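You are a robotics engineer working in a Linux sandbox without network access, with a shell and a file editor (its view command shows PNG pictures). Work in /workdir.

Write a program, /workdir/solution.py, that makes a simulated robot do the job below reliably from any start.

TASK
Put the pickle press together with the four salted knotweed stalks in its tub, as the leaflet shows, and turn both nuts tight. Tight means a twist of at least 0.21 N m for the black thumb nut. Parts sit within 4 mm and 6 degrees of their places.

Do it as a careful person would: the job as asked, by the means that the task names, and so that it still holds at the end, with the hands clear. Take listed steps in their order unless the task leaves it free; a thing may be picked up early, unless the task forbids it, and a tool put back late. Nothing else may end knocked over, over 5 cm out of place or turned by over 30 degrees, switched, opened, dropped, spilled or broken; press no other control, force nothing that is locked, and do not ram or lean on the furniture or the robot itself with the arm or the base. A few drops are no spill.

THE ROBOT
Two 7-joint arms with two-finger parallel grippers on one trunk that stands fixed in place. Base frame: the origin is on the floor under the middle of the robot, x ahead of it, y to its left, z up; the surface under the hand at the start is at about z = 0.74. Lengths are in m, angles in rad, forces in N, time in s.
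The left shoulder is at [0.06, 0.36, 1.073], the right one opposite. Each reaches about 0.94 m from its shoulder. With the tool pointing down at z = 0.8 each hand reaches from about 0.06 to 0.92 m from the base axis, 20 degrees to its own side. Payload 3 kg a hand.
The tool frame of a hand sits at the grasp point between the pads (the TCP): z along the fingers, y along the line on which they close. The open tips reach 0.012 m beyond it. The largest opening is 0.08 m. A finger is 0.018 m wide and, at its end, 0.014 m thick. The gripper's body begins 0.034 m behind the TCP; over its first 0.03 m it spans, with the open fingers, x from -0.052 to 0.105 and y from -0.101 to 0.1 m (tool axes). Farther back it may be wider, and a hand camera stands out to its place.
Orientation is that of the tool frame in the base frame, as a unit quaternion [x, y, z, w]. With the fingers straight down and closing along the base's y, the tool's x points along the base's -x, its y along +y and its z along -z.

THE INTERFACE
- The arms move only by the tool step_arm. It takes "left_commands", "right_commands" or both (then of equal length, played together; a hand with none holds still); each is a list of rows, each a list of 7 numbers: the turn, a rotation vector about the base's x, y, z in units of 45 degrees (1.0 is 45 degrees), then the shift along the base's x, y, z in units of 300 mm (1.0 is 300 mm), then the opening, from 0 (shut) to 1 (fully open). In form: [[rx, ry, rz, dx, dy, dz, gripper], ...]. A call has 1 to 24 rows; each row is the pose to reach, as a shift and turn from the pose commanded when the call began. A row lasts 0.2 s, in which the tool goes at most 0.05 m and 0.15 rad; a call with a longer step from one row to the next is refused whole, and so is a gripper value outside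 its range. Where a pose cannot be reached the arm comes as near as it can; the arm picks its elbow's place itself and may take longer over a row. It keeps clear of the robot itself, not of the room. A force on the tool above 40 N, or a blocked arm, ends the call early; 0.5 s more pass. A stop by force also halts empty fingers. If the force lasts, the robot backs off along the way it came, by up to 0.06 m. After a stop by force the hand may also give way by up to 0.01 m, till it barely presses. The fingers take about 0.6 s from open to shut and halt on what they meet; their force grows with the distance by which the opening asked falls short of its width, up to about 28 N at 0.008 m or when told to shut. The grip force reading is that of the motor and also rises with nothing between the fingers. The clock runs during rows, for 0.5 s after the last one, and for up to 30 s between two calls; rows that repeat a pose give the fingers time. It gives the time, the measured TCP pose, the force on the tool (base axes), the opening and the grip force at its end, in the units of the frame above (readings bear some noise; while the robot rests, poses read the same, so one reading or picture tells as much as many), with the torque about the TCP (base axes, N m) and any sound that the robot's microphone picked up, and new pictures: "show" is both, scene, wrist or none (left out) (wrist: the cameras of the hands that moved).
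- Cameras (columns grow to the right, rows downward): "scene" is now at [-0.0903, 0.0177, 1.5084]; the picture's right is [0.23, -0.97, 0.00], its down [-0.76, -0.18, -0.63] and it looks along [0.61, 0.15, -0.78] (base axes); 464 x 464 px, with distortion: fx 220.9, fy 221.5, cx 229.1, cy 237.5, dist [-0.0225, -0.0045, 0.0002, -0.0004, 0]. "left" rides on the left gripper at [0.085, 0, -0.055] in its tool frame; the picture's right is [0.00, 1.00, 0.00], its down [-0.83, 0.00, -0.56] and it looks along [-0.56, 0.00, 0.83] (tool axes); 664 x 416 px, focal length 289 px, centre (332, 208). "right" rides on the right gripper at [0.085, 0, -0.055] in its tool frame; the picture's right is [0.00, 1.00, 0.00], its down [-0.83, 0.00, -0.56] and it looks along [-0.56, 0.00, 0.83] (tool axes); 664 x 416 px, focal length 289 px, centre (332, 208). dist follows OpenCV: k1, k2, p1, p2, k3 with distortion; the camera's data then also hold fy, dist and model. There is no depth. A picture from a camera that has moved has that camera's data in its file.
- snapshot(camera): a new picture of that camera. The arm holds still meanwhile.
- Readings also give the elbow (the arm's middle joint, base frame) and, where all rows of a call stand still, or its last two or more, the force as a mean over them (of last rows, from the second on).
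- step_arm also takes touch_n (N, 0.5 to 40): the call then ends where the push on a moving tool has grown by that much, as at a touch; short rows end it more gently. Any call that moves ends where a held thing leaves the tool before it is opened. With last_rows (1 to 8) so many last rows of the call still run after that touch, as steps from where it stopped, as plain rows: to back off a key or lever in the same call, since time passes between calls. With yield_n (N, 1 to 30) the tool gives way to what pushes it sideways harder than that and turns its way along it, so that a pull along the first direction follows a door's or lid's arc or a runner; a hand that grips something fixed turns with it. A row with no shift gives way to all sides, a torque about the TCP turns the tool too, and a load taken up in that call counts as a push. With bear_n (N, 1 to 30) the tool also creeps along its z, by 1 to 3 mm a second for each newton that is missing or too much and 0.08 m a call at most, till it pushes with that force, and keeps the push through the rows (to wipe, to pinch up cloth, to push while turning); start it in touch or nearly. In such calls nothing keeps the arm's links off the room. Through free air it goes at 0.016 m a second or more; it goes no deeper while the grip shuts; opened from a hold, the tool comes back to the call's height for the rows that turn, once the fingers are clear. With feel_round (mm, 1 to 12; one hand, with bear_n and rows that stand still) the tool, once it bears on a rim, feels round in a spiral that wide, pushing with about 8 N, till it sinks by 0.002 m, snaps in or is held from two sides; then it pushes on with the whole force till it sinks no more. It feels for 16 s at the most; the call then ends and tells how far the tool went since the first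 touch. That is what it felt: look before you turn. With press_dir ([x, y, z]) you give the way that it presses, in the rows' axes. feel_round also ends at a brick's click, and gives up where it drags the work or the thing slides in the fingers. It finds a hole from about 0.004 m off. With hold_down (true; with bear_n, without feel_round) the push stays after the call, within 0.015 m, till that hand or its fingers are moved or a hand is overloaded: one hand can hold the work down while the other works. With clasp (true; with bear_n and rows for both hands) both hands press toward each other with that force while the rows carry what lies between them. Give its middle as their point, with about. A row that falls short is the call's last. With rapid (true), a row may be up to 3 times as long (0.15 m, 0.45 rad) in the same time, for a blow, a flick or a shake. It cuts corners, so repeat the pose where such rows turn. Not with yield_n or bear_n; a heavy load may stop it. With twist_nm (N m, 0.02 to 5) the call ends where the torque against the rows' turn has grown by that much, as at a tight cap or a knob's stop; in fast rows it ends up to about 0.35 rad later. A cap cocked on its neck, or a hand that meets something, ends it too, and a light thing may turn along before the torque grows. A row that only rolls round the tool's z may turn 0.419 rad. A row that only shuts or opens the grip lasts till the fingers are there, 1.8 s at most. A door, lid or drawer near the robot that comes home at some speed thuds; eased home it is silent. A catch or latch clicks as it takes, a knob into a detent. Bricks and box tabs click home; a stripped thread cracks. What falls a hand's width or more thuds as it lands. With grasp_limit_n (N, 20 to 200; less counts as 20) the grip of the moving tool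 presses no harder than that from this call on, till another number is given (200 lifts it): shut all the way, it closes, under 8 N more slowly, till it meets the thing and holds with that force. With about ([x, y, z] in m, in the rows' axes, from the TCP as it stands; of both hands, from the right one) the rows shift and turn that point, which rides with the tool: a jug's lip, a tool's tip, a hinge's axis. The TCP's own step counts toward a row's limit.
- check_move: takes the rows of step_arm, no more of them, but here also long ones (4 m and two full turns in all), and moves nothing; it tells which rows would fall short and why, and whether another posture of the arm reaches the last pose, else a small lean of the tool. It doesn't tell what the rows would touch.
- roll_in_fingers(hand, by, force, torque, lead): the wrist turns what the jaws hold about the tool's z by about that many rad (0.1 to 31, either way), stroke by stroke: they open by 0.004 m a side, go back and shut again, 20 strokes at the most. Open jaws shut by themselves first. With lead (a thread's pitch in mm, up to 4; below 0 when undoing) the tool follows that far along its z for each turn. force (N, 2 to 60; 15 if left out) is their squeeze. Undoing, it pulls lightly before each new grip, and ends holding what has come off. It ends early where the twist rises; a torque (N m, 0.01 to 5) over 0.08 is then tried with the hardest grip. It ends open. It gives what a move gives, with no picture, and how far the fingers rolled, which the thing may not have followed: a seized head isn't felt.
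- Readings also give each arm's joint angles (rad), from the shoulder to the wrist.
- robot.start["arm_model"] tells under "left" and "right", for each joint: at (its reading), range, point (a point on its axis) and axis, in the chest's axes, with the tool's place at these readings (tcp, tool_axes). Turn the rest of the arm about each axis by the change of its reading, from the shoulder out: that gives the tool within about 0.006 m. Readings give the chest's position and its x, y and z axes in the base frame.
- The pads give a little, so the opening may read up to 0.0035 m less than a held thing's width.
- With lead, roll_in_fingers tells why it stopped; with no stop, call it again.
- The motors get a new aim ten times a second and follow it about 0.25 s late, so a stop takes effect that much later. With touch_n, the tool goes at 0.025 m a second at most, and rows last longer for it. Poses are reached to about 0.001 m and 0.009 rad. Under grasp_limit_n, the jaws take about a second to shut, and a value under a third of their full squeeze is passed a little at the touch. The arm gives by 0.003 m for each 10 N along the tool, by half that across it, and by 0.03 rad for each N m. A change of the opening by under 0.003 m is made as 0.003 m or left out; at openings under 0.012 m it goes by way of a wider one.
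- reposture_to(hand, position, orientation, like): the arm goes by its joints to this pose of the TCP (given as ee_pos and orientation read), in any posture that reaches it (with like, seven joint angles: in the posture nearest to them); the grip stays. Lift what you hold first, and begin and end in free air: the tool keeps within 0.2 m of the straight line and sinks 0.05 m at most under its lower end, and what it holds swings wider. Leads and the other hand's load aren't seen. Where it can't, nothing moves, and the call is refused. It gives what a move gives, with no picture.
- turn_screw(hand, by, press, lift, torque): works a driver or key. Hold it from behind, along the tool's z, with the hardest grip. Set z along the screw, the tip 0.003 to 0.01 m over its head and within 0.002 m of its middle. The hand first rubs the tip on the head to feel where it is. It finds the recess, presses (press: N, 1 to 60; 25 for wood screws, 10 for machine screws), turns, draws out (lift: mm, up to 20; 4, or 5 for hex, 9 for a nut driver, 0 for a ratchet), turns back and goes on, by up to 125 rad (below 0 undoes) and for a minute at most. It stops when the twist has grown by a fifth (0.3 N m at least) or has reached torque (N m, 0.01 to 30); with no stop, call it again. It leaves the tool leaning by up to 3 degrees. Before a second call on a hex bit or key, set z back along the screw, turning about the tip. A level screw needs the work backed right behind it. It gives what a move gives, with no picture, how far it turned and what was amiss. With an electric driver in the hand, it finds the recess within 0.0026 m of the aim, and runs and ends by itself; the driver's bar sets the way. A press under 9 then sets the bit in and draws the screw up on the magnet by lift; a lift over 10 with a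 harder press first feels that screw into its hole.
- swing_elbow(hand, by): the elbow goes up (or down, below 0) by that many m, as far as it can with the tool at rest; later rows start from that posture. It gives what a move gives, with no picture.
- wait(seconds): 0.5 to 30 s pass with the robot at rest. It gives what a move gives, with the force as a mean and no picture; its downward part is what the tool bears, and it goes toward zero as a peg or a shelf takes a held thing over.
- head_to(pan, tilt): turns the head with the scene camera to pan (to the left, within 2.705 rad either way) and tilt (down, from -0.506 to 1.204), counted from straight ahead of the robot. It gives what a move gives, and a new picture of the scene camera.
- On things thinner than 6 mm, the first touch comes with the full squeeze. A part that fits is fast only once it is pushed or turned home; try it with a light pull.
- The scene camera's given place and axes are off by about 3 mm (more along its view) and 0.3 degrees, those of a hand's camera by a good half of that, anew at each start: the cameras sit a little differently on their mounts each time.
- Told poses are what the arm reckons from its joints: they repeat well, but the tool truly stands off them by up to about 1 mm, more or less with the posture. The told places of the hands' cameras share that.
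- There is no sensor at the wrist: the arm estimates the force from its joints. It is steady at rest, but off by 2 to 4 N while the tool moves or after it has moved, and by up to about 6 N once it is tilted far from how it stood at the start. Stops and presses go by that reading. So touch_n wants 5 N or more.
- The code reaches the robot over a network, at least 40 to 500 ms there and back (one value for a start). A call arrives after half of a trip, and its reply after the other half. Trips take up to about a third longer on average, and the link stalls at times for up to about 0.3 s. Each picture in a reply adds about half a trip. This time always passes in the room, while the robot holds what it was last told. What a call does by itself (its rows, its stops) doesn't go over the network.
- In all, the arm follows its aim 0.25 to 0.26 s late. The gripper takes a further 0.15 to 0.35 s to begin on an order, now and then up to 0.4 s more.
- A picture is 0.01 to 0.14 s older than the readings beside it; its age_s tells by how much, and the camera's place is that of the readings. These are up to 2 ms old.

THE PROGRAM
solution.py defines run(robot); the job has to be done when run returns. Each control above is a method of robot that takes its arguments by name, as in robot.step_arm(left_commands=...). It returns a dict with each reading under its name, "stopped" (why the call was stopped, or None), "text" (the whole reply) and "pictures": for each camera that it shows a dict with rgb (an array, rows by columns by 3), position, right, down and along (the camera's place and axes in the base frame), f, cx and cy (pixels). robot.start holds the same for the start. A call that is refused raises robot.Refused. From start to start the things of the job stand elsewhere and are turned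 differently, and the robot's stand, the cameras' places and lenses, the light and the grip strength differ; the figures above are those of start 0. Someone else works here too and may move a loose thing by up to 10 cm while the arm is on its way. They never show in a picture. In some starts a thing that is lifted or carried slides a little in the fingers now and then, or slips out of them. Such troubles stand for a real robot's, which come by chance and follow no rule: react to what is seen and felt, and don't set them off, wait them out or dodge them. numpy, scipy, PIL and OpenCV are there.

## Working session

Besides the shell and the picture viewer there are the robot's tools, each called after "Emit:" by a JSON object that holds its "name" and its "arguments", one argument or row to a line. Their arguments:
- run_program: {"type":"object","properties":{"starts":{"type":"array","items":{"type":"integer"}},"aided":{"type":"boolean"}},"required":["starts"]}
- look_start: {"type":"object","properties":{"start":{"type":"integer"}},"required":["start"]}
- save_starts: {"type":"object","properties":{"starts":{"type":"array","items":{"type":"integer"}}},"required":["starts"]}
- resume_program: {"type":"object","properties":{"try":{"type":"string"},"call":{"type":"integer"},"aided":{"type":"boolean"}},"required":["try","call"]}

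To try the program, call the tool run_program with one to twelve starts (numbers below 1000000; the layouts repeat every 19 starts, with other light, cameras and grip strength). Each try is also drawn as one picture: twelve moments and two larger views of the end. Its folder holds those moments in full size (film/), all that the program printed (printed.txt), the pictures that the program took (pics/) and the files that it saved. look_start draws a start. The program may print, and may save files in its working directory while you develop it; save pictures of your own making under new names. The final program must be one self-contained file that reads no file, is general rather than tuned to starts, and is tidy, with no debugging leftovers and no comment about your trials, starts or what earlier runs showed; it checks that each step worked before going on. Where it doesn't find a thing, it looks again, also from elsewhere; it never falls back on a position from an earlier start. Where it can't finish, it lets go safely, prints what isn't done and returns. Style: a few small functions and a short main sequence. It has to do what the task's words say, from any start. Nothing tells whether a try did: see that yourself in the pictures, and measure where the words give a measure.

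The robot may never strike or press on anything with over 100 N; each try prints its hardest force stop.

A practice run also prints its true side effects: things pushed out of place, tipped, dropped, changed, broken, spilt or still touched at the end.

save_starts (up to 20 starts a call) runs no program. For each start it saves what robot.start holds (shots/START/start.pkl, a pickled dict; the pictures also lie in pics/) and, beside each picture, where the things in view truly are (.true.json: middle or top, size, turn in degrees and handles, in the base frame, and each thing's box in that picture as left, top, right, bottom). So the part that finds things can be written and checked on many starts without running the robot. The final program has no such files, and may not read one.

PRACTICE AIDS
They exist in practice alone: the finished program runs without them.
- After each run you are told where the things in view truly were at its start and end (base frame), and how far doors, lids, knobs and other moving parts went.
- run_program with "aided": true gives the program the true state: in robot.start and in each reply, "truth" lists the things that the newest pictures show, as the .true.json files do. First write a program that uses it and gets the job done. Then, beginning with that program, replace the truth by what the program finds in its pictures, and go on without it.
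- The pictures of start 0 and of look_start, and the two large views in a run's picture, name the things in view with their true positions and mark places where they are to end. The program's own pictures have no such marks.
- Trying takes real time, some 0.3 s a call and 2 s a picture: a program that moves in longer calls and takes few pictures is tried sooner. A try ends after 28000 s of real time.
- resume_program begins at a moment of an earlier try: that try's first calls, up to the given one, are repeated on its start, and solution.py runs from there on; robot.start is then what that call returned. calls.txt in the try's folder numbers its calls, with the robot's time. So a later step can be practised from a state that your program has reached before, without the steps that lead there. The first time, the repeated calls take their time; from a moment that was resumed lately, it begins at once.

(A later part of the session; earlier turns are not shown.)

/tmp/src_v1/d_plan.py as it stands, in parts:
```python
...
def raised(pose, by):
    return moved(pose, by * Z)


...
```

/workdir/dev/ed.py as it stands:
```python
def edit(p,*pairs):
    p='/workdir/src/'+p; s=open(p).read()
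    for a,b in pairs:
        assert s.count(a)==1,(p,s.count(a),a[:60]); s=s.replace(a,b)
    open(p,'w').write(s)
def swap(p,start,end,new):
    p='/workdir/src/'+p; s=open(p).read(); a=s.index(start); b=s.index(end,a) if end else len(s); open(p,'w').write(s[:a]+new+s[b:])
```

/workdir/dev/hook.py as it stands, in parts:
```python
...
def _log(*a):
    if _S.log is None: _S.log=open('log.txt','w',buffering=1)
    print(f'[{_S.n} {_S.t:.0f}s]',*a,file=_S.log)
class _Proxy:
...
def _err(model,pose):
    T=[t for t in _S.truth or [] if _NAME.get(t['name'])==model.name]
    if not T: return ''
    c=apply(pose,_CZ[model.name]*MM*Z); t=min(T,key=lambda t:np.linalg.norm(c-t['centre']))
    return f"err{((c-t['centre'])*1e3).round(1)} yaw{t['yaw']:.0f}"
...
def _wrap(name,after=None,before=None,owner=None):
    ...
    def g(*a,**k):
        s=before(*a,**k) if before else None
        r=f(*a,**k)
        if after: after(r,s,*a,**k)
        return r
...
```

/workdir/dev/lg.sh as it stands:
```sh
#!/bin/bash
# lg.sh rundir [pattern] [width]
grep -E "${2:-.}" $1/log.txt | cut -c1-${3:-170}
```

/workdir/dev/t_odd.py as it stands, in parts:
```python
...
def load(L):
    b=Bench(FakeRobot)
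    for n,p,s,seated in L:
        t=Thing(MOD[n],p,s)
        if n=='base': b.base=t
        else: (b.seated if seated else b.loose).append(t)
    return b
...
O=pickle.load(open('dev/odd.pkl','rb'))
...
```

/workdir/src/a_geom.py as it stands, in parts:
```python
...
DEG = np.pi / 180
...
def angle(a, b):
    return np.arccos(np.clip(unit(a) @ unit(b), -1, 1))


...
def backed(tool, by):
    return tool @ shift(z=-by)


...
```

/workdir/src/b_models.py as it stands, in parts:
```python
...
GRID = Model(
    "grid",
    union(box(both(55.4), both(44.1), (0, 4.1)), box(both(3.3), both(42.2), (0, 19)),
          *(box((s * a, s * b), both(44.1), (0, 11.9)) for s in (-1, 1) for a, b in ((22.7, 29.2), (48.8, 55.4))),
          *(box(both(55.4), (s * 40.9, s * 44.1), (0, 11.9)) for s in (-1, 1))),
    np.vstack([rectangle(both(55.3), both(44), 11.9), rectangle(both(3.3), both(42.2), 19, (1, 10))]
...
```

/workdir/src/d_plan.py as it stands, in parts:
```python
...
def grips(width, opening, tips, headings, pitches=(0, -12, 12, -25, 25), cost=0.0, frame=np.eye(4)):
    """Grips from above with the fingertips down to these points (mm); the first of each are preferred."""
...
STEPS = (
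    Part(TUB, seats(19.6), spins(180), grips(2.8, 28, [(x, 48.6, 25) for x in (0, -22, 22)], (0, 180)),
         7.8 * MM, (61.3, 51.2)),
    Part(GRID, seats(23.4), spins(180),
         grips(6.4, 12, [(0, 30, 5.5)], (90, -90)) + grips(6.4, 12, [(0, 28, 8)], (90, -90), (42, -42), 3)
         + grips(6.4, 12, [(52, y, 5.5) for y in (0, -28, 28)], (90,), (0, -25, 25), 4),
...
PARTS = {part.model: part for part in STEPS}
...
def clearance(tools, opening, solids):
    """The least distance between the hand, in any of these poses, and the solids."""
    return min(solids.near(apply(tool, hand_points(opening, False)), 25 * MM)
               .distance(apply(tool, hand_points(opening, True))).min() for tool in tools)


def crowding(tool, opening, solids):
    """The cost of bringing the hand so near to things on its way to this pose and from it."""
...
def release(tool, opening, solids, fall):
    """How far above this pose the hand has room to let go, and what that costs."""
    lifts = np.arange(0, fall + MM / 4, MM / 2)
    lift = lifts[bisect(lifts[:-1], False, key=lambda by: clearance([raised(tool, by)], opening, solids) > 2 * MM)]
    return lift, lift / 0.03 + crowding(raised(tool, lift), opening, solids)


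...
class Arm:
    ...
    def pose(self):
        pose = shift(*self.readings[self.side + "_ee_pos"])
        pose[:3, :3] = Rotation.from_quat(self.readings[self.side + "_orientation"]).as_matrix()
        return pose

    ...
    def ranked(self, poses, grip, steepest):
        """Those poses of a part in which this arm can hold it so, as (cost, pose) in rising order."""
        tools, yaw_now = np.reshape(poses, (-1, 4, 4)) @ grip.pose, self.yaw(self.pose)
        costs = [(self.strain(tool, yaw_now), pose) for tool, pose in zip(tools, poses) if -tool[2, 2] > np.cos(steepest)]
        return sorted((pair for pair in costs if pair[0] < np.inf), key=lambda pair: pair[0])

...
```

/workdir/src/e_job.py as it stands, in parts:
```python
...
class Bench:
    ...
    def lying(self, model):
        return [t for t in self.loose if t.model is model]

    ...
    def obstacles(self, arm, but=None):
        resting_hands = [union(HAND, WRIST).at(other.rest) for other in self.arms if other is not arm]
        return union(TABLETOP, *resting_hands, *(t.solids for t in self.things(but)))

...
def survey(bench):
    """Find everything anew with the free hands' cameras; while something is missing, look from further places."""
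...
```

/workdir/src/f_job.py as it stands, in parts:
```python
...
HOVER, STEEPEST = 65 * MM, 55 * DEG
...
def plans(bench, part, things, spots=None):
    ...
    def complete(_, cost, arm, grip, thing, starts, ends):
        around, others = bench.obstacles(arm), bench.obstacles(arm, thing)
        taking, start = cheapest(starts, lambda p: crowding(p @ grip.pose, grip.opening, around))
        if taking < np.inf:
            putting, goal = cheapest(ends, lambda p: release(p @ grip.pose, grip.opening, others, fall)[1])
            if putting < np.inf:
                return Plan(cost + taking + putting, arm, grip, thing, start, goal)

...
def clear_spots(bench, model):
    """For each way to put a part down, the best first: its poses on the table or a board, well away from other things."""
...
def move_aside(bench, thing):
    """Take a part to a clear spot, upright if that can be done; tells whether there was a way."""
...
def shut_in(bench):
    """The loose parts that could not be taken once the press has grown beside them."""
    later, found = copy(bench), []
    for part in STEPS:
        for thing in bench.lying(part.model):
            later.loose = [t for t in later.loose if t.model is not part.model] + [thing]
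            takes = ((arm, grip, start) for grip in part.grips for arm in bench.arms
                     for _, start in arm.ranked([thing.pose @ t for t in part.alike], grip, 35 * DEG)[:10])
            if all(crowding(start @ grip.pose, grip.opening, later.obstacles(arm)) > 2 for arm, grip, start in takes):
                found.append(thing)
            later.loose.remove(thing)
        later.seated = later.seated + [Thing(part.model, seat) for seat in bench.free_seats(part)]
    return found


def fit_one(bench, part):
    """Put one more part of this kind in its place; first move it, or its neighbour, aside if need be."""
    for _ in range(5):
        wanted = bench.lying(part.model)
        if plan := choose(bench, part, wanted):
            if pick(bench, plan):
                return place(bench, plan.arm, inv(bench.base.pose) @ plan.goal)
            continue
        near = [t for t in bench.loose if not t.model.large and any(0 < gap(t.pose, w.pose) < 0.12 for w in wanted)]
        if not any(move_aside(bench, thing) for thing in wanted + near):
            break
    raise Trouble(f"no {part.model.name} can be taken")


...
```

```bash
cd /workdir && cat > /tmp/e.py <<'E'
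exec(open('dev/ed.py').read())
edit('f_job.py',
('''        around, others = bench.obstacles(arm), bench.obstacles(arm, thing)
''','''        others = bench.obstacles(arm, thing)
'''),('crowding(p @ grip.pose, grip.opening, around))','crowding(p @ grip.pose, grip.opening, others))'),
('later.obstacles(arm)) > 2','later.obstacles(arm, thing)) > 2'))
E
python3 /tmp/e.py; cat > /tmp/a.py <<'E'
__name__='x'; exec(open('dev/t_odd.py').read())
for p in STEPS: print(p.model.name,[round(float(clearance([g.pose,backed(g.pose,.01),backed(g.pose,.025)],g.opening,p.model.solids)*1e3),1) for g in p.grips])
E
python3 /tmp/a.py; python3 dev/t_odd.py
```

```text
tub [12.6, 12.6, 12.6, 12.6, 12.6, 12.6, 12.6, 12.6, 12.6, 12.6, 12.6, 12.6, 12.6, 12.6, 12.6, 12.6, 12.6, 12.6, 10.5, 12.6, 12.6, 12.6, 12.6, 10.5, 12.6, 12.6, 12.6, 12.6, 12.6, 12.6]
grid [1.4, -0.4, 1.4, 0.1, 1.4, 1.4, 1.4, -0.4, 1.4, 0.1, 2.4, 2.4, 2.4, 2.4, 1.4, 1.4, 1.4, 1.4, 1.4, 1.2, 1.4, 1.2, 1.4]
stalk [4.0, 4.0, 4.5, 4.5, 4.5, 4.5, 4.5, 4.5, 4.5, 4.5, 4.5, 4.5, 4.5, 4.5, 4.5, 4.5, 4.5, 4.5, 4.5, 4.5]
plate [10.5, 10.5, 10.5, 10.5, 10.5, 10.5, 10.5, 10.5, 10.5, 10.5, 10.5, 10.5, 10.5, 10.5, 10.5]
sleeve [8.6, 8.6, 8.6, 8.6, 8.6, 5.6, 5.6, 5.6, 5.6, 5.6, 5.6, 5.6, 5.6, 5.6, 5.6, 5.6, 5.6, 5.6, 5.6, 5.6, 5.6, 2.2, 5.6, 5.6, 5.6, 7.8, 7.8, 7.8]
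bar [7.2, 7.2, 7.2, 7.2, 7.2, 7.2, 7.2, 7.2, 7.2, 7.2, 7.2, 7.2, 7.2, 2.8, 7.2]
nut [8.0, 8.0, 8.0, 8.0, 8.0, 8.0, 8.0, 8.0, 8.0, 8.0, 8.0]
025_start0 sleeve [ 0.494 -0.132  0.75 ] 90 direct None aside [None, 'right g25 cost 3.0 lean 0,0'] 4s
025_start2 stalk [0.424 0.009 0.799] 59 direct right g4 cost 5.9 lean 20,12 aside ['right g4 cost 4.1 lean 20,12'] 4s
025_start4 nut [ 0.28  -0.157  0.748] 180 direct None aside [None, None, 'left g10 cost 16.6 lean 30,78'] 1s
025_start5 bar [ 0.565 -0.031  0.752] 10 direct None aside [None] 0s
025_start6 plate [0.437 0.094 0.773] 6 direct left g0 cost 0.7 lean 6,0 aside ['left g0 cost 0.6 lean 6,0'] 0s
025_start7 grid [ 0.409 -0.003  0.797] 28 direct None aside ['left g17 cost 6.4 lean 28,0'] 1s
024_start38 grid [0.495 0.13  0.795] 84 direct None aside [None] 0s
```

```bash
cd /workdir && cat > /tmp/e.py <<'E'
exec(open('dev/ed.py').read())
edit('d_plan.py',('grips(6.4, 12, [(0, 30, 5.5)], (90, -90)) + grips(6.4, 12, [(0, 28, 8)], (90, -90), (42, -42), 3)','grips(6.4, 12, [(0, 30, 5.5)], (90, -90), (0,))\n         + grips(6.4, 12, [(0, 26, 5.5)], (90, -90), (-12, 12, -25, 25, -42, 42))'))
E
python3 /tmp/e.py; cat > /tmp/a.py <<'E'
__name__='x'; exec(open('dev/t_odd.py').read())
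for p in STEPS[1:2]: print(p.model.name,[round(float(clearance([g.pose,backed(g.pose,.01),backed(g.pose,.025)],g.opening,p.model.solids)*1e3),1) for g in p.grips])
b=load(O['024_start38']); t=b.lying(GRID)[0]; part=PARTS[GRID]; S=next(clear_spots(b,GRID)); print(len(S))
for i in range(len(part.grips)):
    g=part.grips[i]
    for arm in b.arms:
        st=arm.ranked([t.pose@a for a in part.alike],g,STEEPEST); en=arm.ranked([s@a for s in S for a in part.alike],g,80*DEG); o=b.obstacles(arm,t)
        if st: print(i,arm.side,[(round(c,1),crowding(p@g.pose,g.opening,o),[round(clearance([q],g.opening,o)*1e3,1) for q in (p@g.pose,raised(p@g.pose,.012),raised(p@g.pose,.04),backed(p@g.pose,.025),backed(p@g.pose,.06))]) for c,p in st],[(round(c,1),release(p@g.pose,g.opening,o,0)[1]) for c,p in en[:3]])
E
python3 /tmp/a.py | sed 's/np.float64//g'
```

```text
grid [1.4, 1.4, 1.4, 1.4, 1.4, 1.4, 1.4, 1.4, 1.4, 1.4, 1.4, 1.4, 1.4, 1.4, 1.4, 1.4, 1.4, 1.4, 1.4, 1.2, 1.4, 1.2, 1.4]
40
6 left [((2.9), inf, [(-1.4), (4.0), (20.0), (-1.9), (-1.9)])] [((2.8), (inf)), ((2.8), (inf)), ((2.9), (inf))]
7 left [((3.4), inf, [(10.2), (16.4), (1000.0), (5.4), (-1.2)])] [((2.7), (0.028222819432310642)), ((2.7), (0.029881323268230675)), ((2.7), (0.021132237449577262))]
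7 right [((5.5), inf, [(10.2), (16.4), (1000.0), (5.4), (-1.2)])] [((2.7), (0.04545454548454575)), ((2.7), (0.04545454548454575)), ((2.7), (0.04545454548454575))]
12 left [((2.8), 0.0, [(1000.0), (1000.0), (1000.0), (1000.0), (1000.0)])] [((2.8), (inf)), ((2.8), (inf)), ((2.9), (inf))]
12 right [((5.2), 0.0, [(1000.0), (1000.0), (1000.0), (1000.0), (1000.0)])] [((2.8), (inf)), ((2.8), (inf)), ((2.8), (inf))]
13 left [((3.5), inf, [(-5.9), (-2.0), (0.5), (-1.9), (-11.9)])] [((2.7), (0.03165859174981278)), ((2.7), (0.03201968562687363)), ((2.7), (0.031855945345951264))]
```

```bash
cd /workdir && cat > /tmp/e.py <<'E'
exec(open('dev/ed.py').read())
edit('f_job.py',
('''        if not any(move_aside(bench, thing) for thing in wanted + near):
            break
''','''        if not any(move_aside(bench, thing) for thing in wanted + near):
            break
        survey(bench)
'''))
E
python3 /tmp/e.py
cat >> dev/hook.py <<'E'
_wrap('fallen',lambda r,s,m,*a:_log(' fallen',m.name,r and f'{r.match:.2f} {r.pose[:3,3].round(3)} tilt {angle(r.pose[:3,2],Z)/DEG:.0f} '+_err(m,r.pose)))
E
python3 dev/build.py dev/drop.py
```

```text
1641 lines
```

Emit:
{"name": "run_program", "arguments": {
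  "starts": [8,9,10,11,12,13,14,15],
  "aided": true
}}

```text
start 8: the program ran to its end; ended at 619 s after 314 calls; force stops 0; side effects: none; picture: runs/026_start8/film.png
truly, at the start (base frame, m): press base middle [0.512, -0.003, 0.798], turned -88.0 degrees; pickle tub middle [0.646, 0.358, 0.768], turned -178.0 degrees; drain grid middle [0.375, 0.445, 0.758], turned 99.0 degrees; pressing plate middle [0.404, 0.279, 0.767], turned -90.0 degrees; salted knotweed stalk middle [0.504, 0.23, 0.757], turned -87.0 degrees; salted knotweed stalk middle [0.611, 0.17, 0.757], turned 0.0 degrees; salted knotweed stalk middle [0.56, 0.234, 0.757], turned -87.0 degrees; salted knotweed stalk middle [0.518, 0.381, 0.757], turned 166.0 degrees; press bar middle [0.522, -0.257, 0.757], turned 172.0 degrees; bamboo sleeve middle [0.644, -0.134, 0.771], turned -85.0 degrees; bamboo sleeve middle [0.516, -0.19, 0.78], turned -86.0 degrees; black thumb nut middle [0.451, -0.195, 0.757], turned 94.0 degrees; black thumb nut middle [0.372, -0.093, 0.748], turned 160.0 degrees; fittings board middle [0.483, -0.222, 0.753], turned -86.0 degrees; pickling board middle [0.486, 0.304, 0.749], turned -87.0 degrees; pickle press leaflet middle [0.817, -0.022, 0.873], turned -79.0 degrees
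truly, at the end (base frame, m): press base middle [0.512, -0.004, 0.798], turned -88.0 degrees; pickle tub middle [0.512, -0.003, 0.782], turned 92.0 degrees; drain grid middle [0.513, -0.001, 0.773], turned 92.0 degrees; pressing plate middle [0.404, 0.28, 0.767], turned -90.0 degrees; salted knotweed stalk middle [0.511, 0.038, 0.776], turned -178.0 degrees; salted knotweed stalk middle [0.512, 0.012, 0.776], turned 2.0 degrees; salted knotweed stalk middle [0.514, -0.041, 0.776], turned -178.0 degrees; salted knotweed stalk middle [0.513, -0.013, 0.776], turned -178.0 degrees; press bar middle [0.522, -0.257, 0.757], turned 172.0 degrees; bamboo sleeve middle [0.644, -0.134, 0.771], turned -85.0 degrees; bamboo sleeve middle [0.516, -0.19, 0.78], turned -86.0 degrees; black thumb nut middle [0.451, -0.195, 0.757], turned 94.0 degrees; black thumb nut middle [0.372, -0.093, 0.748], turned 160.0 degrees; fittings board middle [0.483, -0.222, 0.753], turned -86.0 degrees; pickling board middle [0.486, 0.304, 0.749], turned -87.0 degrees; pickle press leaflet middle [0.817, -0.022, 0.873], turned -79.0 degrees
Taking stock again: the stalk slipped out of the fingers.
Taking stock again: the stalk slipped out of the fingers.
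Taking stock again: the stalk slipped out of the fingers.
Taking stock again: no stalk can be taken.
Taking stock again: no stalk can be taken.
CRASH ^^^
  File "solution.py", line 1744, in _trouble
    if len(_D.last)==3 and len(set(_D.last))==1 and 'slipped' not in m: raise RuntimeError('stuck: '+m)
                                                                        ^^^^^^^^^^^^^^^^^^^^^^^^^^^^^^^
RuntimeError: stuck: no stalk can be taken

start 9: the program ran to its end; ended at 519 s after 261 calls; force stops 0; side effects: none; picture: runs/026_start9/film.png
truly, at the start (base frame, m): press base middle [0.46, -0.005, 0.798], turned -90.0 degrees; pickle tub middle [0.499, 0.36, 0.771], turned -90.0 degrees; drain grid middle [0.347, 0.352, 0.758], turned -31.0 degrees; pressing plate middle [0.369, 0.21, 0.767], turned -90.0 degrees; salted knotweed stalk middle [0.612, 0.365, 0.748], turned 66.0 degrees; salted knotweed stalk middle [0.476, 0.21, 0.757], turned -90.0 degrees; salted knotweed stalk middle [0.63, 0.293, 0.749], turned -50.0 degrees; salted knotweed stalk middle [0.584, 0.055, 0.748], turned -29.0 degrees; press bar middle [0.427, -0.237, 0.757], turned -2.0 degrees; bamboo sleeve middle [0.595, -0.117, 0.771], turned 98.0 degrees; bamboo sleeve middle [0.462, -0.191, 0.78], turned -54.0 degrees; black thumb nut middle [0.399, -0.171, 0.757], turned 88.0 degrees; black thumb nut middle [0.341, 0.039, 0.748], turned -166.0 degrees; pickling board middle [0.435, 0.285, 0.749], turned -90.0 degrees; pickle press leaflet middle [0.742, -0.029, 0.873], turned -89.0 degrees; fittings board middle [0.428, -0.202, 0.753], turned -92.0 degrees
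truly, at the end (base frame, m): press base middle [0.461, -0.005, 0.798], turned -90.0 degrees; pickle tub middle [0.46, -0.004, 0.782], turned -90.0 degrees; drain grid middle [0.461, -0.005, 0.773], turned -90.0 degrees; pressing plate middle [0.369, 0.21, 0.767], turned -90.0 degrees; salted knotweed stalk middle [0.461, -0.043, 0.776], turned 1.0 degrees; salted knotweed stalk middle [0.468, 0.035, 0.78], turned -178.0 degrees; salted knotweed stalk middle [0.462, -0.018, 0.776], turned 0.0 degrees; salted knotweed stalk middle [0.46, 0.008, 0.776], turned 0.0 degrees; press bar middle [0.427, -0.237, 0.757], turned -2.0 degrees; bamboo sleeve middle [0.595, -0.117, 0.771], turned 98.0 degrees; bamboo sleeve middle [0.462, -0.191, 0.78], turned -54.0 degrees; black thumb nut middle [0.399, -0.171, 0.757], turned 88.0 degrees; black thumb nut middle [0.341, 0.039, 0.748], turned -166.0 degrees; fittings board middle [0.428, -0.202, 0.753], turned -92.0 degrees; pickle press leaflet middle [0.742, -0.029, 0.873], turned -89.0 degrees; pickling board middle [0.435, 0.285, 0.749], turned -90.0 degrees
Taking stock again: the stalk slipped out of the fingers.
Taking stock again: the stalk slipped out of the fingers.
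Taking stock again: no stalk can be taken.
Taking stock again: no stalk can be taken.
CRASH ^^^
  File "solution.py", line 1744, in _trouble
    if len(_D.last)==3 and len(set(_D.last))==1 and 'slipped' not in m: raise RuntimeError('stuck: '+m)
                                                                        ^^^^^^^^^^^^^^^^^^^^^^^^^^^^^^^
RuntimeError: stuck: no stalk can be taken

start 10: the program ran to its end; ended at 727 s after 348 calls; force stops 0; side effects: none; picture: runs/026_start10/film.png
truly, at the start (base frame, m): press base middle [0.363, -0.098, 0.798], turned -170.0 degrees; pickle tub middle [0.537, 0.242, 0.768], turned -172.0 degrees; drain grid middle [0.336, 0.379, 0.756], turned 165.0 degrees; pressing plate middle [0.29, 0.164, 0.767], turned 119.0 degrees; salted knotweed stalk middle [0.491, -0.208, 0.748], turned -1.0 degrees; salted knotweed stalk middle [0.414, 0.128, 0.757], turned -91.0 degrees; salted knotweed stalk middle [0.548, 0.031, 0.748], turned -75.0 degrees; salted knotweed stalk middle [0.373, 0.003, 0.748], turned 144.0 degrees; press bar middle [0.389, -0.341, 0.757], turned -4.0 degrees; bamboo sleeve middle [0.553, -0.359, 0.75], turned -92.0 degrees; bamboo sleeve middle [0.428, -0.278, 0.78], turned -94.0 degrees; black thumb nut middle [0.363, -0.274, 0.757], turned 86.0 degrees; black thumb nut middle [0.314, -0.286, 0.757], turned 106.0 degrees; fittings board middle [0.391, -0.306, 0.753], turned -94.0 degrees; pickling board middle [0.373, 0.203, 0.749], turned -91.0 degrees; pickle press leaflet middle [0.713, -0.101, 0.873], turned -94.0 degrees
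truly, at the end (base frame, m): press base middle [0.363, -0.097, 0.798], turned -170.0 degrees; pickle tub middle [0.363, -0.096, 0.782], turned -170.0 degrees; drain grid middle [0.363, -0.097, 0.773], turned 10.0 degrees; pressing plate middle [0.29, 0.164, 0.767], turned 119.0 degrees; salted knotweed stalk middle [0.352, -0.107, 0.78], turned -79.0 degrees; salted knotweed stalk middle [0.403, -0.098, 0.78], turned -80.0 degrees; salted knotweed stalk middle [0.336, -0.102, 0.787], turned -81.0 degrees; salted knotweed stalk middle [0.323, -0.105, 0.776], turned 100.0 degrees; press bar middle [0.389, -0.341, 0.757], turned -4.0 degrees; bamboo sleeve middle [0.553, -0.359, 0.75], turned -92.0 degrees; bamboo sleeve middle [0.428, -0.278, 0.78], turned -94.0 degrees; black thumb nut middle [0.363, -0.274, 0.757], turned 86.0 degrees; black thumb nut middle [0.314, -0.286, 0.757], turned 106.0 degrees; pickle press leaflet middle [0.713, -0.101, 0.873], turned -94.0 degrees; pickling board middle [0.373, 0.203, 0.749], turned -91.0 degrees; fittings board middle [0.391, -0.306, 0.753], turned -94.0 degrees
Taking stock again: the stalk slipped out of the fingers.
Taking stock again: the stalk slipped out of the fingers.
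Taking stock again: the stalk slipped out of the fingers.
Taking stock again: the stalk slipped out of the fingers.
Taking stock again: the stalk does not seem to sit in its place.
Taking stock again: no stalk can be taken.
Taking stock again: no stalk can be taken.
CRASH ^^^
  File "solution.py", line 1744, in _trouble
    if len(_D.last)==3 and len(set(_D.last))==1 and 'slipped' not in m: raise RuntimeError('stuck: '+m)
                                                                        ^^^^^^^^^^^^^^^^^^^^^^^^^^^^^^^
RuntimeError: stuck: no stalk can be taken

start 11: the program ran to its end; ended at 648 s after 444 calls; force stops 0; side effects: none; picture: runs/026_start11/film.png
truly, at the start (base frame, m): press base middle [0.557, -0.01, 0.798], turned 177.0 degrees; pickle tub middle [0.649, 0.393, 0.771], turned -114.0 degrees; drain grid middle [0.466, 0.373, 0.758], turned 22.0 degrees; pressing plate middle [0.474, 0.168, 0.767], turned -115.0 degrees; salted knotweed stalk middle [0.576, 0.234, 0.757], turned -87.0 degrees; salted knotweed stalk middle [0.604, 0.235, 0.757], turned -87.0 degrees; salted knotweed stalk middle [0.681, 0.254, 0.757], turned -134.0 degrees; salted knotweed stalk middle [0.677, 0.136, 0.753], turned 71.0 degrees; press bar middle [0.533, -0.235, 0.757], turned 3.0 degrees; bamboo sleeve middle [0.646, -0.165, 0.78], turned 170.0 degrees; bamboo sleeve middle [0.565, -0.168, 0.78], turned -87.0 degrees; black thumb nut middle [0.515, -0.176, 0.757], turned -91.0 degrees; black thumb nut middle [0.464, -0.172, 0.757], turned 40.0 degrees; fittings board middle [0.531, -0.2, 0.753], turned -87.0 degrees; pickling board middle [0.56, 0.308, 0.749], turned -87.0 degrees; pickle press leaflet middle [0.842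, 0.01, 0.873], turned -95.0 degrees
truly, at the end (base frame, m): press base middle [0.557, -0.01, 0.798], turned 178.0 degrees; pickle tub middle [0.556, -0.01, 0.782], turned 178.0 degrees; drain grid middle [0.557, -0.01, 0.773], turned -2.0 degrees; pressing plate middle [0.557, -0.01, 0.803], turned -2.0 degrees; press bar middle [0.558, -0.01, 0.829], turned -2.0 degrees; bamboo sleeve middle [0.474, -0.006, 0.791], turned 170.0 degrees; black thumb nut middle [0.64, -0.013, 0.846], turned 87.0 degrees; black thumb nut middle [0.474, -0.006, 0.853], turned 27.0 degrees; pickle press leaflet middle [0.842, 0.01, 0.873], turned -95.0 degrees; fittings board middle [0.531, -0.2, 0.753], turned -87.0 degrees; pickling board middle [0.56, 0.308, 0.749], turned -87.0 degrees
Taking stock again: the stalk does not seem to sit in its place.
Taking stock again: the stalk slipped out of the fingers.
Taking stock again: the nut slipped out of the fingers.
Taking stock again: the nut does not seem to sit in its place.
Taking stock again: the nut does not seem to sit in its place.
CRASH .py", line 1744, in _trouble
    if len(_D.last)==3 and len(set(_D.last))==1 and 'slipped' not in m: raise RuntimeError('stuck: '+m)
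                                                                        ^^^^^^^^^^^^^^^^^^^^^^^^^^^^^^^
RuntimeError: stuck: the nut does not seem to sit in its place

start 12: the program ran to its end; ended at 339 s after 130 calls; force stops 0; side effects: none; picture: runs/026_start12/film.png
truly, at the start (base frame, m): press base middle [0.404, 0.002, 0.798], turned -89.0 degrees; pickle tub middle [0.471, 0.36, 0.771], turned 99.0 degrees; drain grid middle [0.319, 0.33, 0.758], turned -33.0 degrees; pressing plate middle [0.313, 0.201, 0.767], turned 0.0 degrees; salted knotweed stalk middle [0.398, 0.21, 0.757], turned -90.0 degrees; salted knotweed stalk middle [0.553, 0.092, 0.748], turned -92.0 degrees; salted knotweed stalk middle [0.454, 0.21, 0.757], turned -90.0 degrees; salted knotweed stalk middle [0.608, 0.203, 0.749], turned 72.0 degrees; press bar middle [0.381, -0.251, 0.757], turned 6.0 degrees; bamboo sleeve middle [0.491, -0.362, 0.771], turned 128.0 degrees; bamboo sleeve middle [0.409, -0.182, 0.78], turned -84.0 degrees; black thumb nut middle [0.333, -0.171, 0.757], turned -40.0 degrees; black thumb nut middle [0.273, -0.089, 0.748], turned -102.0 degrees; pickle press leaflet middle [0.715, -0.021, 0.873], turned -88.0 degrees; fittings board middle [0.377, -0.216, 0.753], turned -84.0 degrees; pickling board middle [0.385, 0.285, 0.749], turned -90.0 degrees
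truly, at the end (base frame, m): press base middle [0.404, 0.002, 0.798], turned -89.0 degrees; pickle tub middle [0.404, 0.001, 0.782], turned 91.0 degrees; drain grid middle [0.403, 0.167, 0.763], turned 88.0 degrees; pressing plate middle [0.313, 0.201, 0.767], turned 0.0 degrees; salted knotweed stalk middle [0.399, 0.214, 0.757], turned -90.0 degrees; salted knotweed stalk middle [0.553, 0.092, 0.748], turned -92.0 degrees; salted knotweed stalk middle [0.455, 0.21, 0.757], turned -89.0 degrees; salted knotweed stalk middle [0.608, 0.203, 0.749], turned 72.0 degrees; press bar middle [0.381, -0.251, 0.757], turned 6.0 degrees; bamboo sleeve middle [0.491, -0.362, 0.771], turned 128.0 degrees; bamboo sleeve middle [0.409, -0.182, 0.78], turned -84.0 degrees; black thumb nut middle [0.333, -0.171, 0.757], turned -40.0 degrees; black thumb nut middle [0.273, -0.089, 0.748], turned -102.0 degrees; pickle press leaflet middle [0.715, -0.021, 0.873], turned -88.0 degrees; fittings board middle [0.377, -0.216, 0.753], turned -84.0 degrees; pickling board middle [0.385, 0.285, 0.749], turned -90.0 degrees
Taking stock again: the grid slipped out of the fingers.
Taking stock again: no grid can be taken.
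Taking stock again: no grid can be taken.
CRASH ^^^^
  File "solution.py", line 1744, in _trouble
    if len(_D.last)==3 and len(set(_D.last))==1 and 'slipped' not in m: raise RuntimeError('stuck: '+m)
                                                                        ^^^^^^^^^^^^^^^^^^^^^^^^^^^^^^^
RuntimeError: stuck: no grid can be taken

start 13: the program ran to its end; ended at 1546 s after 880 calls; force stops 5, the hardest at 51 N; side effects: pp nut0 on the floor; picture: runs/026_start13/film.png
truly, at the start (base frame, m): press base middle [0.391, -0.057, 0.798], turned -95.0 degrees; pickle tub middle [0.607, 0.34, 0.762], turned 118.0 degrees; drain grid middle [0.303, 0.345, 0.758], turned -66.0 degrees; pressing plate middle [0.298, 0.181, 0.767], turned -167.0 degrees; salted knotweed stalk middle [0.398, 0.16, 0.757], turned -90.0 degrees; salted knotweed stalk middle [0.426, 0.16, 0.757], turned -90.0 degrees; salted knotweed stalk middle [0.454, 0.16, 0.757], turned -90.0 degrees; salted knotweed stalk middle [0.552, 0.182, 0.748], turned -109.0 degrees; press bar middle [0.385, -0.295, 0.757], turned 0.0 degrees; bamboo sleeve middle [0.497, -0.112, 0.771], turned -61.0 degrees; bamboo sleeve middle [0.42, -0.23, 0.78], turned -90.0 degrees; black thumb nut middle [0.354, -0.211, 0.757], turned 135.0 degrees; black thumb nut middle [0.265, -0.135, 0.748], turned -173.0 degrees; pickle press leaflet middle [0.718, -0.074, 0.873], turned -97.0 degrees; fittings board middle [0.385, -0.26, 0.753], turned -90.0 degrees; pickling board middle [0.385, 0.235, 0.749], turned -90.0 degrees
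truly, at the end (base frame, m): press base middle [0.391, -0.058, 0.798], turned -95.0 degrees; pickle tub middle [0.391, -0.059, 0.782], turned 84.0 degrees; drain grid middle [0.391, -0.058, 0.773], turned 84.0 degrees; pressing plate middle [0.391, -0.059, 0.803], turned -96.0 degrees; salted knotweed stalk middle [0.395, -0.018, 0.776], turned -6.0 degrees; press bar middle [0.391, -0.059, 0.829], turned 85.0 degrees; bamboo sleeve middle [0.398, 0.025, 0.791], turned -12.0 degrees; bamboo sleeve middle [0.383, -0.141, 0.791], turned -93.0 degrees; black thumb nut middle [0.384, -0.141, 0.853], turned 176.0 degrees; pickle press leaflet middle [0.718, -0.074, 0.873], turned -97.0 degrees; pickling board middle [0.385, 0.235, 0.749], turned -90.0 degrees; fittings board middle [0.385, -0.26, 0.753], turned -90.0 degrees
ured one.
Taking stock again: the right arm was stopped: stopped in row 3 (right hand): the force on the tool passed its limit at 40 N (the readings are from after the stop) (hand on the other arm); the commanded pose is now the measured one.
Taking stock again: the right arm was stopped: stopped in row 3 (right hand): the force on the tool passed its limit at 40 N (the readings are from after the stop) (hand on the other arm); the commanded pose is now the measured one.
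Taking stock again: the right arm was stopped: stopped in row 4 (left hand): the force on the tool passed its limit at 51 N (the readings are from after the stop); the commanded pose is now the measured one.
Taking stock again: the right arm was stopped: stopped in row 5 (left hand): the force on the tool passed its limit at 43 N (the readings are from after the stop); the commanded pose is now the measured one.
Taking stock again: the right arm was stopped: stopped in row 1 (right hand): the arm was blocked (forearm on something outside); the commanded pose is now the measured one.
Taking stock again: the right arm was stopped: stopped in row 3 (right hand): the arm was blocked (upper arm on something outside); the commanded pose is now the measured one.
Taking stock again: the right arm was stopped: stopped in row 2 (right hand): the arm was blocked (upper arm on something outside); the commanded pose is now the measured one.
Taking stock again: the right arm was stopped: stopped in row 2 (right hand): the arm was blocked (upper arm on something outside); the commanded pose is now the measured one.
Taking stock again: the right arm was stopped: stopped in row 1 (right hand): the arm was blocked (upper arm on something outside); the commanded pose is now the measured one.
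Taking stock again: the nut slipped out of the fingers.
Taking stock again: the nut is not where it was.
Taking stock again: the nut is not where it was.
Taking stock again: the nut slipped out of the fingers.
Taking stock again: no nut can be taken.
Taking stock again: no nut can be taken.
Taking stock again: the nut is not where it was.
Taking stock again: no nut can be taken.
Taking stock again: no nut can be taken.
CRASH ^^^^^
  File "solution.py", line 1744, in _trouble
    if len(_D.last)==3 and len(set(_D.last))==1 and 'slipped' not in m: raise RuntimeError('stuck: '+m)
                                                                        ^^^^^^^^^^^^^^^^^^^^^^^^^^^^^^^
RuntimeError: stuck: no nut can be taken

start 14: the program ran to its end; ended at 734 s after 543 calls; force stops 0; side effects: none; picture: runs/026_start14/film.png
truly, at the start (base frame, m): press base middle [0.546, -0.102, 0.798], turned -98.0 degrees; pickle tub middle [0.783, 0.281, 0.762], turned 132.0 degrees; drain grid middle [0.51, 0.328, 0.758], turned 113.0 degrees; pressing plate middle [0.452, 0.12, 0.767], turned -33.0 degrees; salted knotweed stalk middle [0.548, 0.11, 0.757], turned -90.0 degrees; salted knotweed stalk middle [0.576, 0.11, 0.757], turned -90.0 degrees; salted knotweed stalk middle [0.717, 0.102, 0.749], turned -125.0 degrees; salted knotweed stalk middle [0.673, -0.018, 0.748], turned -46.0 degrees; press bar middle [0.539, -0.357, 0.757], turned 7.0 degrees; bamboo sleeve middle [0.693, -0.278, 0.75], turned -83.0 degrees; bamboo sleeve middle [0.566, -0.288, 0.78], turned -83.0 degrees; black thumb nut middle [0.502, -0.296, 0.757], turned 97.0 degrees; black thumb nut middle [0.409, -0.035, 0.748], turned 10.0 degrees; fittings board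 middle [0.535, -0.322, 0.753], turned -83.0 degrees; pickling board middle [0.535, 0.185, 0.749], turned -90.0 degrees; pickle press leaflet middle [0.826, -0.108, 0.873], turned -89.0 degrees
truly, at the end (base frame, m): press base middle [0.546, -0.1, 0.798], turned -98.0 degrees; pickle tub middle [0.546, -0.099, 0.782], turned 82.0 degrees; drain grid middle [0.546, -0.098, 0.773], turned -98.0 degrees; pressing plate middle [0.546, -0.099, 0.803], turned -98.0 degrees; press bar middle [0.546, -0.099, 0.829], turned 82.0 degrees; bamboo sleeve middle [0.535, -0.183, 0.791], turned 1.0 degrees; bamboo sleeve middle [0.558, -0.018, 0.791], turned 17.0 degrees; black thumb nut middle [0.535, -0.183, 0.853], turned 53.0 degrees; black thumb nut middle [0.557, -0.018, 0.853], turned 52.0 degrees; fittings board middle [0.535, -0.322, 0.753], turned -83.0 degrees
Taking stock again: the grid slipped out of the fingers.
Taking stock again: the stalk slipped out of the fingers.
Taking stock again: the sleeve slipped out of the fingers.
Taking stock again: the sleeve slipped out of the fingers.
The press is put together and both nuts are tight.

start 15: the program ran to its end; ended at 595 s after 349 calls; force stops 0; side effects: none; picture: runs/026_start15/film.png
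truly, at the start (base frame, m): press base middle [0.372, -0.114, 0.798], turned 171.0 degrees; pickle tub middle [0.53, 0.292, 0.77], turned -82.0 degrees; drain grid middle [0.391, 0.33, 0.758], turned -179.0 degrees; pressing plate middle [0.303, 0.176, 0.767], turned 14.0 degrees; salted knotweed stalk middle [0.43, 0.131, 0.757], turned -80.0 degrees; salted knotweed stalk middle [0.458, 0.136, 0.757], turned -80.0 degrees; salted knotweed stalk middle [0.486, 0.141, 0.757], turned -80.0 degrees; salted knotweed stalk middle [0.513, 0.146, 0.757], turned -80.0 degrees; press bar middle [0.385, -0.345, 0.757], turned 0.0 degrees; bamboo sleeve middle [0.535, -0.129, 0.771], turned -153.0 degrees; bamboo sleeve middle [0.396, -0.295, 0.78], turned -40.0 degrees; black thumb nut middle [0.336, -0.273, 0.757], turned 0.0 degrees; black thumb nut middle [0.345, -0.437, 0.748], turned -50.0 degrees; fittings board middle [0.385, -0.31, 0.753], turned -90.0 degrees; pickle press leaflet middle [0.685, -0.143, 0.873], turned -91.0 degrees; pickling board middle [0.404, 0.203, 0.749], turned -80.0 degrees
truly, at the end (base frame, m): press base middle [0.373, -0.113, 0.798], turned 171.0 degrees; pickle tub middle [0.371, -0.113, 0.782], turned -9.0 degrees; drain grid middle [0.372, -0.112, 0.773], turned 171.0 degrees; pressing plate middle [0.372, -0.113, 0.803], turned -9.0 degrees; salted knotweed stalk middle [0.332, -0.105, 0.776], turned -99.0 degrees; salted knotweed stalk middle [0.358, -0.109, 0.776], turned -99.0 degrees; salted knotweed stalk middle [0.384, -0.113, 0.776], turned -100.0 degrees; salted knotweed stalk middle [0.409, -0.117, 0.776], turned -99.0 degrees; press bar middle [0.372, -0.113, 0.829], turned -9.0 degrees; bamboo sleeve middle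 [0.29, -0.101, 0.791], turned 163.0 degrees; bamboo sleeve middle [0.454, -0.126, 0.791], turned -48.0 degrees; black thumb nut middle [0.29, -0.101, 0.853], turned 21.0 degrees; black thumb nut middle [0.455, -0.126, 0.853], turned -39.0 degrees; fittings board middle [0.385, -0.31, 0.753], turned -90.0 degrees; pickle press leaflet middle [0.685, -0.143, 0.873], turned -91.0 degrees
Taking stock again: the grid slipped out of the fingers.
Taking stock again: the stalk slipped out of the fingers.
The press is put together and both nuts are tight.
```

```bash
cd /workdir; for s in 8 9 10 11 12; do echo "== $s"; dev/lg.sh runs/026_start$s 'DROP|TROUBLE|propped|PICK|SET DOWN|fallen|recheck|identify' 175 | tail -13; done
```

```text
== 8
[302 589s]  recheck stalk m0.70/0.80 d[ 0.1 -1.4  2.9] r[-0.1  0.1 -0.3] err[ 1.7 -2.5  2.9] yaw-178
[302 589s]  recheck stalk m0.79/0.78 d[ 0.1 -0.1  0.3] r[-0.   0.2  0.1] err[ 1.2 -0.1  0.4] yaw-178
[302 589s]  recheck stalk m0.85 d[0.1 0.6 0.3] r[-0.   0.4 -0.2] err[ 1.6 -0.5  0.4] yaw2
[302 589s] identify False lea0.82 pic0.88 fit0.91 pla0.91 bar0.91 nut0.90 nut0.90 sle0.89 sle0.91 seated 5 | 
[308 603s]  recheck stalk m0.73/0.78 d[ 0.3 -0.9  2.3] r[-0.  -0.  -0.3] err[ 1.9 -2.4  2.5] yaw-178
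[308 603s]  recheck stalk m0.74/0.69 d[0.1 0.  0.1] r[-0.   0.1  0.1] err[ 1.3 -0.4  0.2] yaw-178
[308 603s]  recheck stalk m0.80 d[0.2 0.7 0.5] r[-0.   0.3 -0.3] err[ 1.6 -0.7  0.6] yaw2
[308 603s] identify False lea0.80 pic0.80 fit0.88 pla0.87 bar0.91 nut0.90 nut0.83 sle0.88 sle0.85 seated 5 | 
[314 618s]  recheck stalk m0.80/0.71 d[0.  0.8 0.5] r[-0. -0. -0.] err[ 1.4 -0.4  0.6] yaw-178
[314 618s]  recheck stalk m0.76/0.77 d[ 0.2 -0.2 -0. ] r[-0.   0.  -0.1] err[ 1.1 -0.4  0.2] yaw-178
[314 618s]  recheck stalk m0.83 d[0.  0.8 0.2] r[-0.   0.1 -0.4] err[ 1.3 -0.4  0.4] yaw2
[314 618s]  fallen stalk 0.70 [ 0.513 -0.017  0.78 ] tilt 93 err[ 0.4 -3.6  4.1] yaw-178
[314 618s] identify True lea0.83 pic0.80 fit0.86 pla0.86 bar0.91 nut0.89 nut0.83 sle0.86 sle0.84 sta0.70 seated 5 | stalkerr[ 0.4 -3.6  4.1] yaw-178
== 9
[249 483s]  recheck stalk m0.76/0.77 d[0.4 0.3 0.7] r[ 0.  -0.2  0.7] err[-0.1  0.4  0.9] yaw1
[249 483s]  recheck stalk m0.82 d[ 0.8 -0.1  0.1] r[ 0.   0.1 -0.2] err[-0.9  1.1  0.3] yaw0
[249 483s]  recheck stalk m0.84 d[-0.1 -0.5  0.6] r[-0.   0.4 -0.4] err[0.  0.7 0.7] yaw0
[249 483s] identify False lea0.76 pic0.80 fit0.94 pla0.88 bar0.94 nut0.87 nut0.75 sle0.87 sle0.86 seated 5 | 
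[255 498s]  recheck stalk m0.76/0.73 d[0.4 0.3 0.7] r[-0.  -0.3  0.9] err[-0.1  0.4  0.8] yaw1
[255 498s]  recheck stalk m0.82 d[ 0.8 -0.   0.1] r[0. 0. 0.] err[-0.9  1.1  0.3] yaw0
[255 498s]  recheck stalk m0.84 d[-0.2 -0.4  0.6] r[ 0.   0.4 -0.2] err[0.  0.7 0.7] yaw0
[255 498s] identify False lea0.78 pic0.61 fit0.88 pla0.75 bar0.93 nut0.80 nut0.70 sle0.86 sle0.86 seated 5 | 
[261 519s]  recheck stalk m0.85 d[0.3 0.3 0.8] r[ 0.  -0.2  0.5] err[-0.2  0.4  1. ] yaw1
[261 519s]  recheck stalk m0.78/0.79 d[ 0.9 -0.1  0.1] r[-0.  -0.1 -0.3] err[-0.8  1.   0.3] yaw0
[261 519s]  recheck stalk m0.85 d[-0.2 -0.2  0.7] r[ 0.  0. -0.] err[-0.2  0.9  1. ] yaw0
[261 519s]  fallen stalk 0.72 [0.467 0.035 0.783] tilt 88 err[-0.9  0.   2.6] yaw-178
[261 519s] identify True lea0.82 pic0.66 fit0.87 pla0.73 bar0.92 nut0.79 nut0.73 sle0.85 sle0.83 sta0.72 seated 5 | 
== 10
[336 698s]  recheck stalk m0.61/0.49 d[-1.  -0.1 -0.1] r[-0.2 -0.  -0. ] err[ 0.8  0.  -0.1] yaw100
[336 698s]  recheck stalk m0.79/0.80 d[0.4 0.6 0.1] r[-0.3 -0.1  0.3] err[-1.   7.6 -4. ] yaw-80
[336 698s]  recheck stalk m0.71/0.73 d[0.2 0.2 0.1] r[-0.3 -0.1  0.6] err[-1.4  7.  -3.9] yaw-79
[336 698s] identify False lea0.74 pic0.87 fit0.94 pla0.89 bar0.80 nut0.86 nut0.82 sle0.92 sle0.79 seated 5 | stalkerr[-1.5  7.1 -4. ] yaw-80 stalkerr[-1.6  6.8 -4. ] yaw-79
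[342 710s]  recheck stalk m0.54/0.56 d[-1.  -0.   0.2] r[-0.4 -0.1 -0.3] err[ 0.9 -0.1  0.1] yaw100
[342 710s]  recheck stalk m0.74/0.75 d[0.4 0.7 0.1] r[-0.5 -0.1  0.3] err[-1.   7.6 -4. ] yaw-80
[342 710s]  recheck stalk m0.58/0.61 d[0.8 0.5 0.2] r[-0.2 -0.   0.3] err[-0.7  7.1 -3.9] yaw-79
[342 710s] identify False lea0.78 pic0.82 fit0.88 pla0.81 bar0.82 nut0.81 nut0.77 sle0.87 sle0.78 seated 5 | stalkerr[-1.4  6.9 -4.1] yaw-80 stalkerr[-1.5  6.6 -4.1] yaw-79
[348 727s]  recheck stalk m0.52/0.56 d[-0.9 -0.3  0.8] r[-0.1 -0.  -0.4] err[ 0.9 -0.7  0.7] yaw100
[348 727s]  recheck stalk m0.65/0.67 d[0.3 1.1 0.2] r[-0.6 -0.1  0.2] err[-1.2  7.9 -3.9] yaw-80
[348 727s]  recheck stalk m0.55/0.57 d[1.1 0.9 0. ] r[-0.1 -0.   0.2] err[-0.6  7.2 -4. ] yaw-79
[348 727s]  fallen stalk 0.67 [ 0.334 -0.11   0.799] tilt 92 err[-2.1 -7.8 12.1] yaw-81
[348 727s] identify True lea0.77 pic0.83 fit0.87 pla0.77 bar0.77 nut0.77 nut0.73 sle0.85 sle0.76 sta0.67 seated 5 | stalkerr[-2.1 -7.8 12.1] yaw-81 stalkerr[-1.5  6.7 -4. ] ya
== 11
[330 456s] PICK nut right at [ 0.494 -0.118  0.74 ] g[5] cost 1.5 lean 0,0
[350 479s] TROUBLE the nut does not seem to sit in its place
[362 494s] identify False lea0.74 pic0.94 fit0.87 seated 11 | stalkerr[-0.5  4.3 -0. ] yaw-92
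[368 506s] identify False lea0.78 pic0.84 fit0.85 seated 11 | stalkerr[-0.5  4.2 -0.1] yaw-92
[374 519s]  fallen nut 0.67 [ 0.639 -0.013  0.83 ] tilt 1 err[-0.8 -0.1 -7.8] yaw87
[374 519s] identify True lea0.79 pic0.85 fit0.85 nut0.67 seated 11 | nuterr[-0.8 -0.1 -7.8] yaw87 stalkerr[-0.6  4.  -0.2] yaw-92
[377 543s] PICK nut right at [ 0.639 -0.013  0.83 ] g[5] cost 1.7 lean 1,0
[397 562s] TROUBLE the nut does not seem to sit in its place
[409 576s] identify False lea0.76 pic0.87 fit0.88 seated 11 | stalkerr[-0.5  3.8 -0.2] yaw-92
[415 588s] identify False lea0.81 pic0.85 fit0.85 seated 11 | stalkerr[-0.6  4.4 -0.2] yaw-92
[421 601s]  fallen nut 0.67 [ 0.639 -0.012  0.83 ] tilt 4 err[-0.7  0.7 -7.7] yaw87
[421 601s] identify True lea0.82 pic0.85 fit0.86 nut0.67 seated 11 | nuterr[-0.7  0.7 -7.7] yaw87 stalkerr[-0.5  3.7 -0.3] yaw-92
[424 628s] PICK nut right at [ 0.639 -0.012  0.83 ] g[5] cost 1.8 lean 4,0
== 12
[106 249s]  fallen grid None
[106 249s]  fallen stalk 0.65 [0.427 0.228 0.768] tilt 92 err[27.8 14.3 10.9] yaw-90
[106 249s] identify False lea0.84 pic0.62 fit0.83 pla0.81 bar0.86 sta0.88 sta0.88 sta0.68 nut0.81 nut0.83 sle0.88 sle0.84 sta0.65 seated 1 | stalkerr[27.8 14.3 10.9] yaw-90
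[106 249s] TROUBLE no grid can be taken
[118 297s]  recheck tub m0.85 d[-0.4  0.  -0.4] r[-0.  -0.1 -0.1] err[-0.1 -0.1 -0.4] yaw91
[118 297s] identify False lea0.79 pic0.91 fit0.94 pla0.80 bar0.87 sta0.89 sta0.89 sta0.77 nut0.90 nut0.86 sle0.92 sle0.86 seated 1 | 
[124 314s]  recheck tub m0.84 d[-0.6  0.  -0.2] r[-0.1 -0.2 -0.1] err[-0.  -0.1 -0.3] yaw91
[124 314s]  propped plate 0.72->0.79 d[0.  0.1 0.1] r[0. 0. 0.] err[-0.5 -1.6 -0.4] yaw0 err[-0.5 -1.6 -0.3] yaw0
[124 314s] identify False lea0.81 pic0.65 fit0.87 pla0.79 bar0.88 sta0.91 sta0.89 sta0.72 nut0.83 nut0.82 sle0.89 sle0.87 seated 1 | 
[130 338s]  recheck tub m0.79/0.81 d[-0.6  0.3 -0.4] r[ 0.1  0.4 -0.1] err[-0.  -0.1 -0.4] yaw91
[130 338s]  fallen grid None
[130 338s]  fallen stalk 0.65 [0.427 0.229 0.767] tilt 92 err[28.1 14.6 10. ] yaw-90
[130 338s] identify False lea0.85 pic0.63 fit0.85 pla0.74 bar0.88 sta0.89 sta0.87 sta0.68 nut0.83 nut0.84 sle0.87 sle0.86 sta0.65 seated 1 | stalkerr[28.1 14.6 10. ] yaw-90
```

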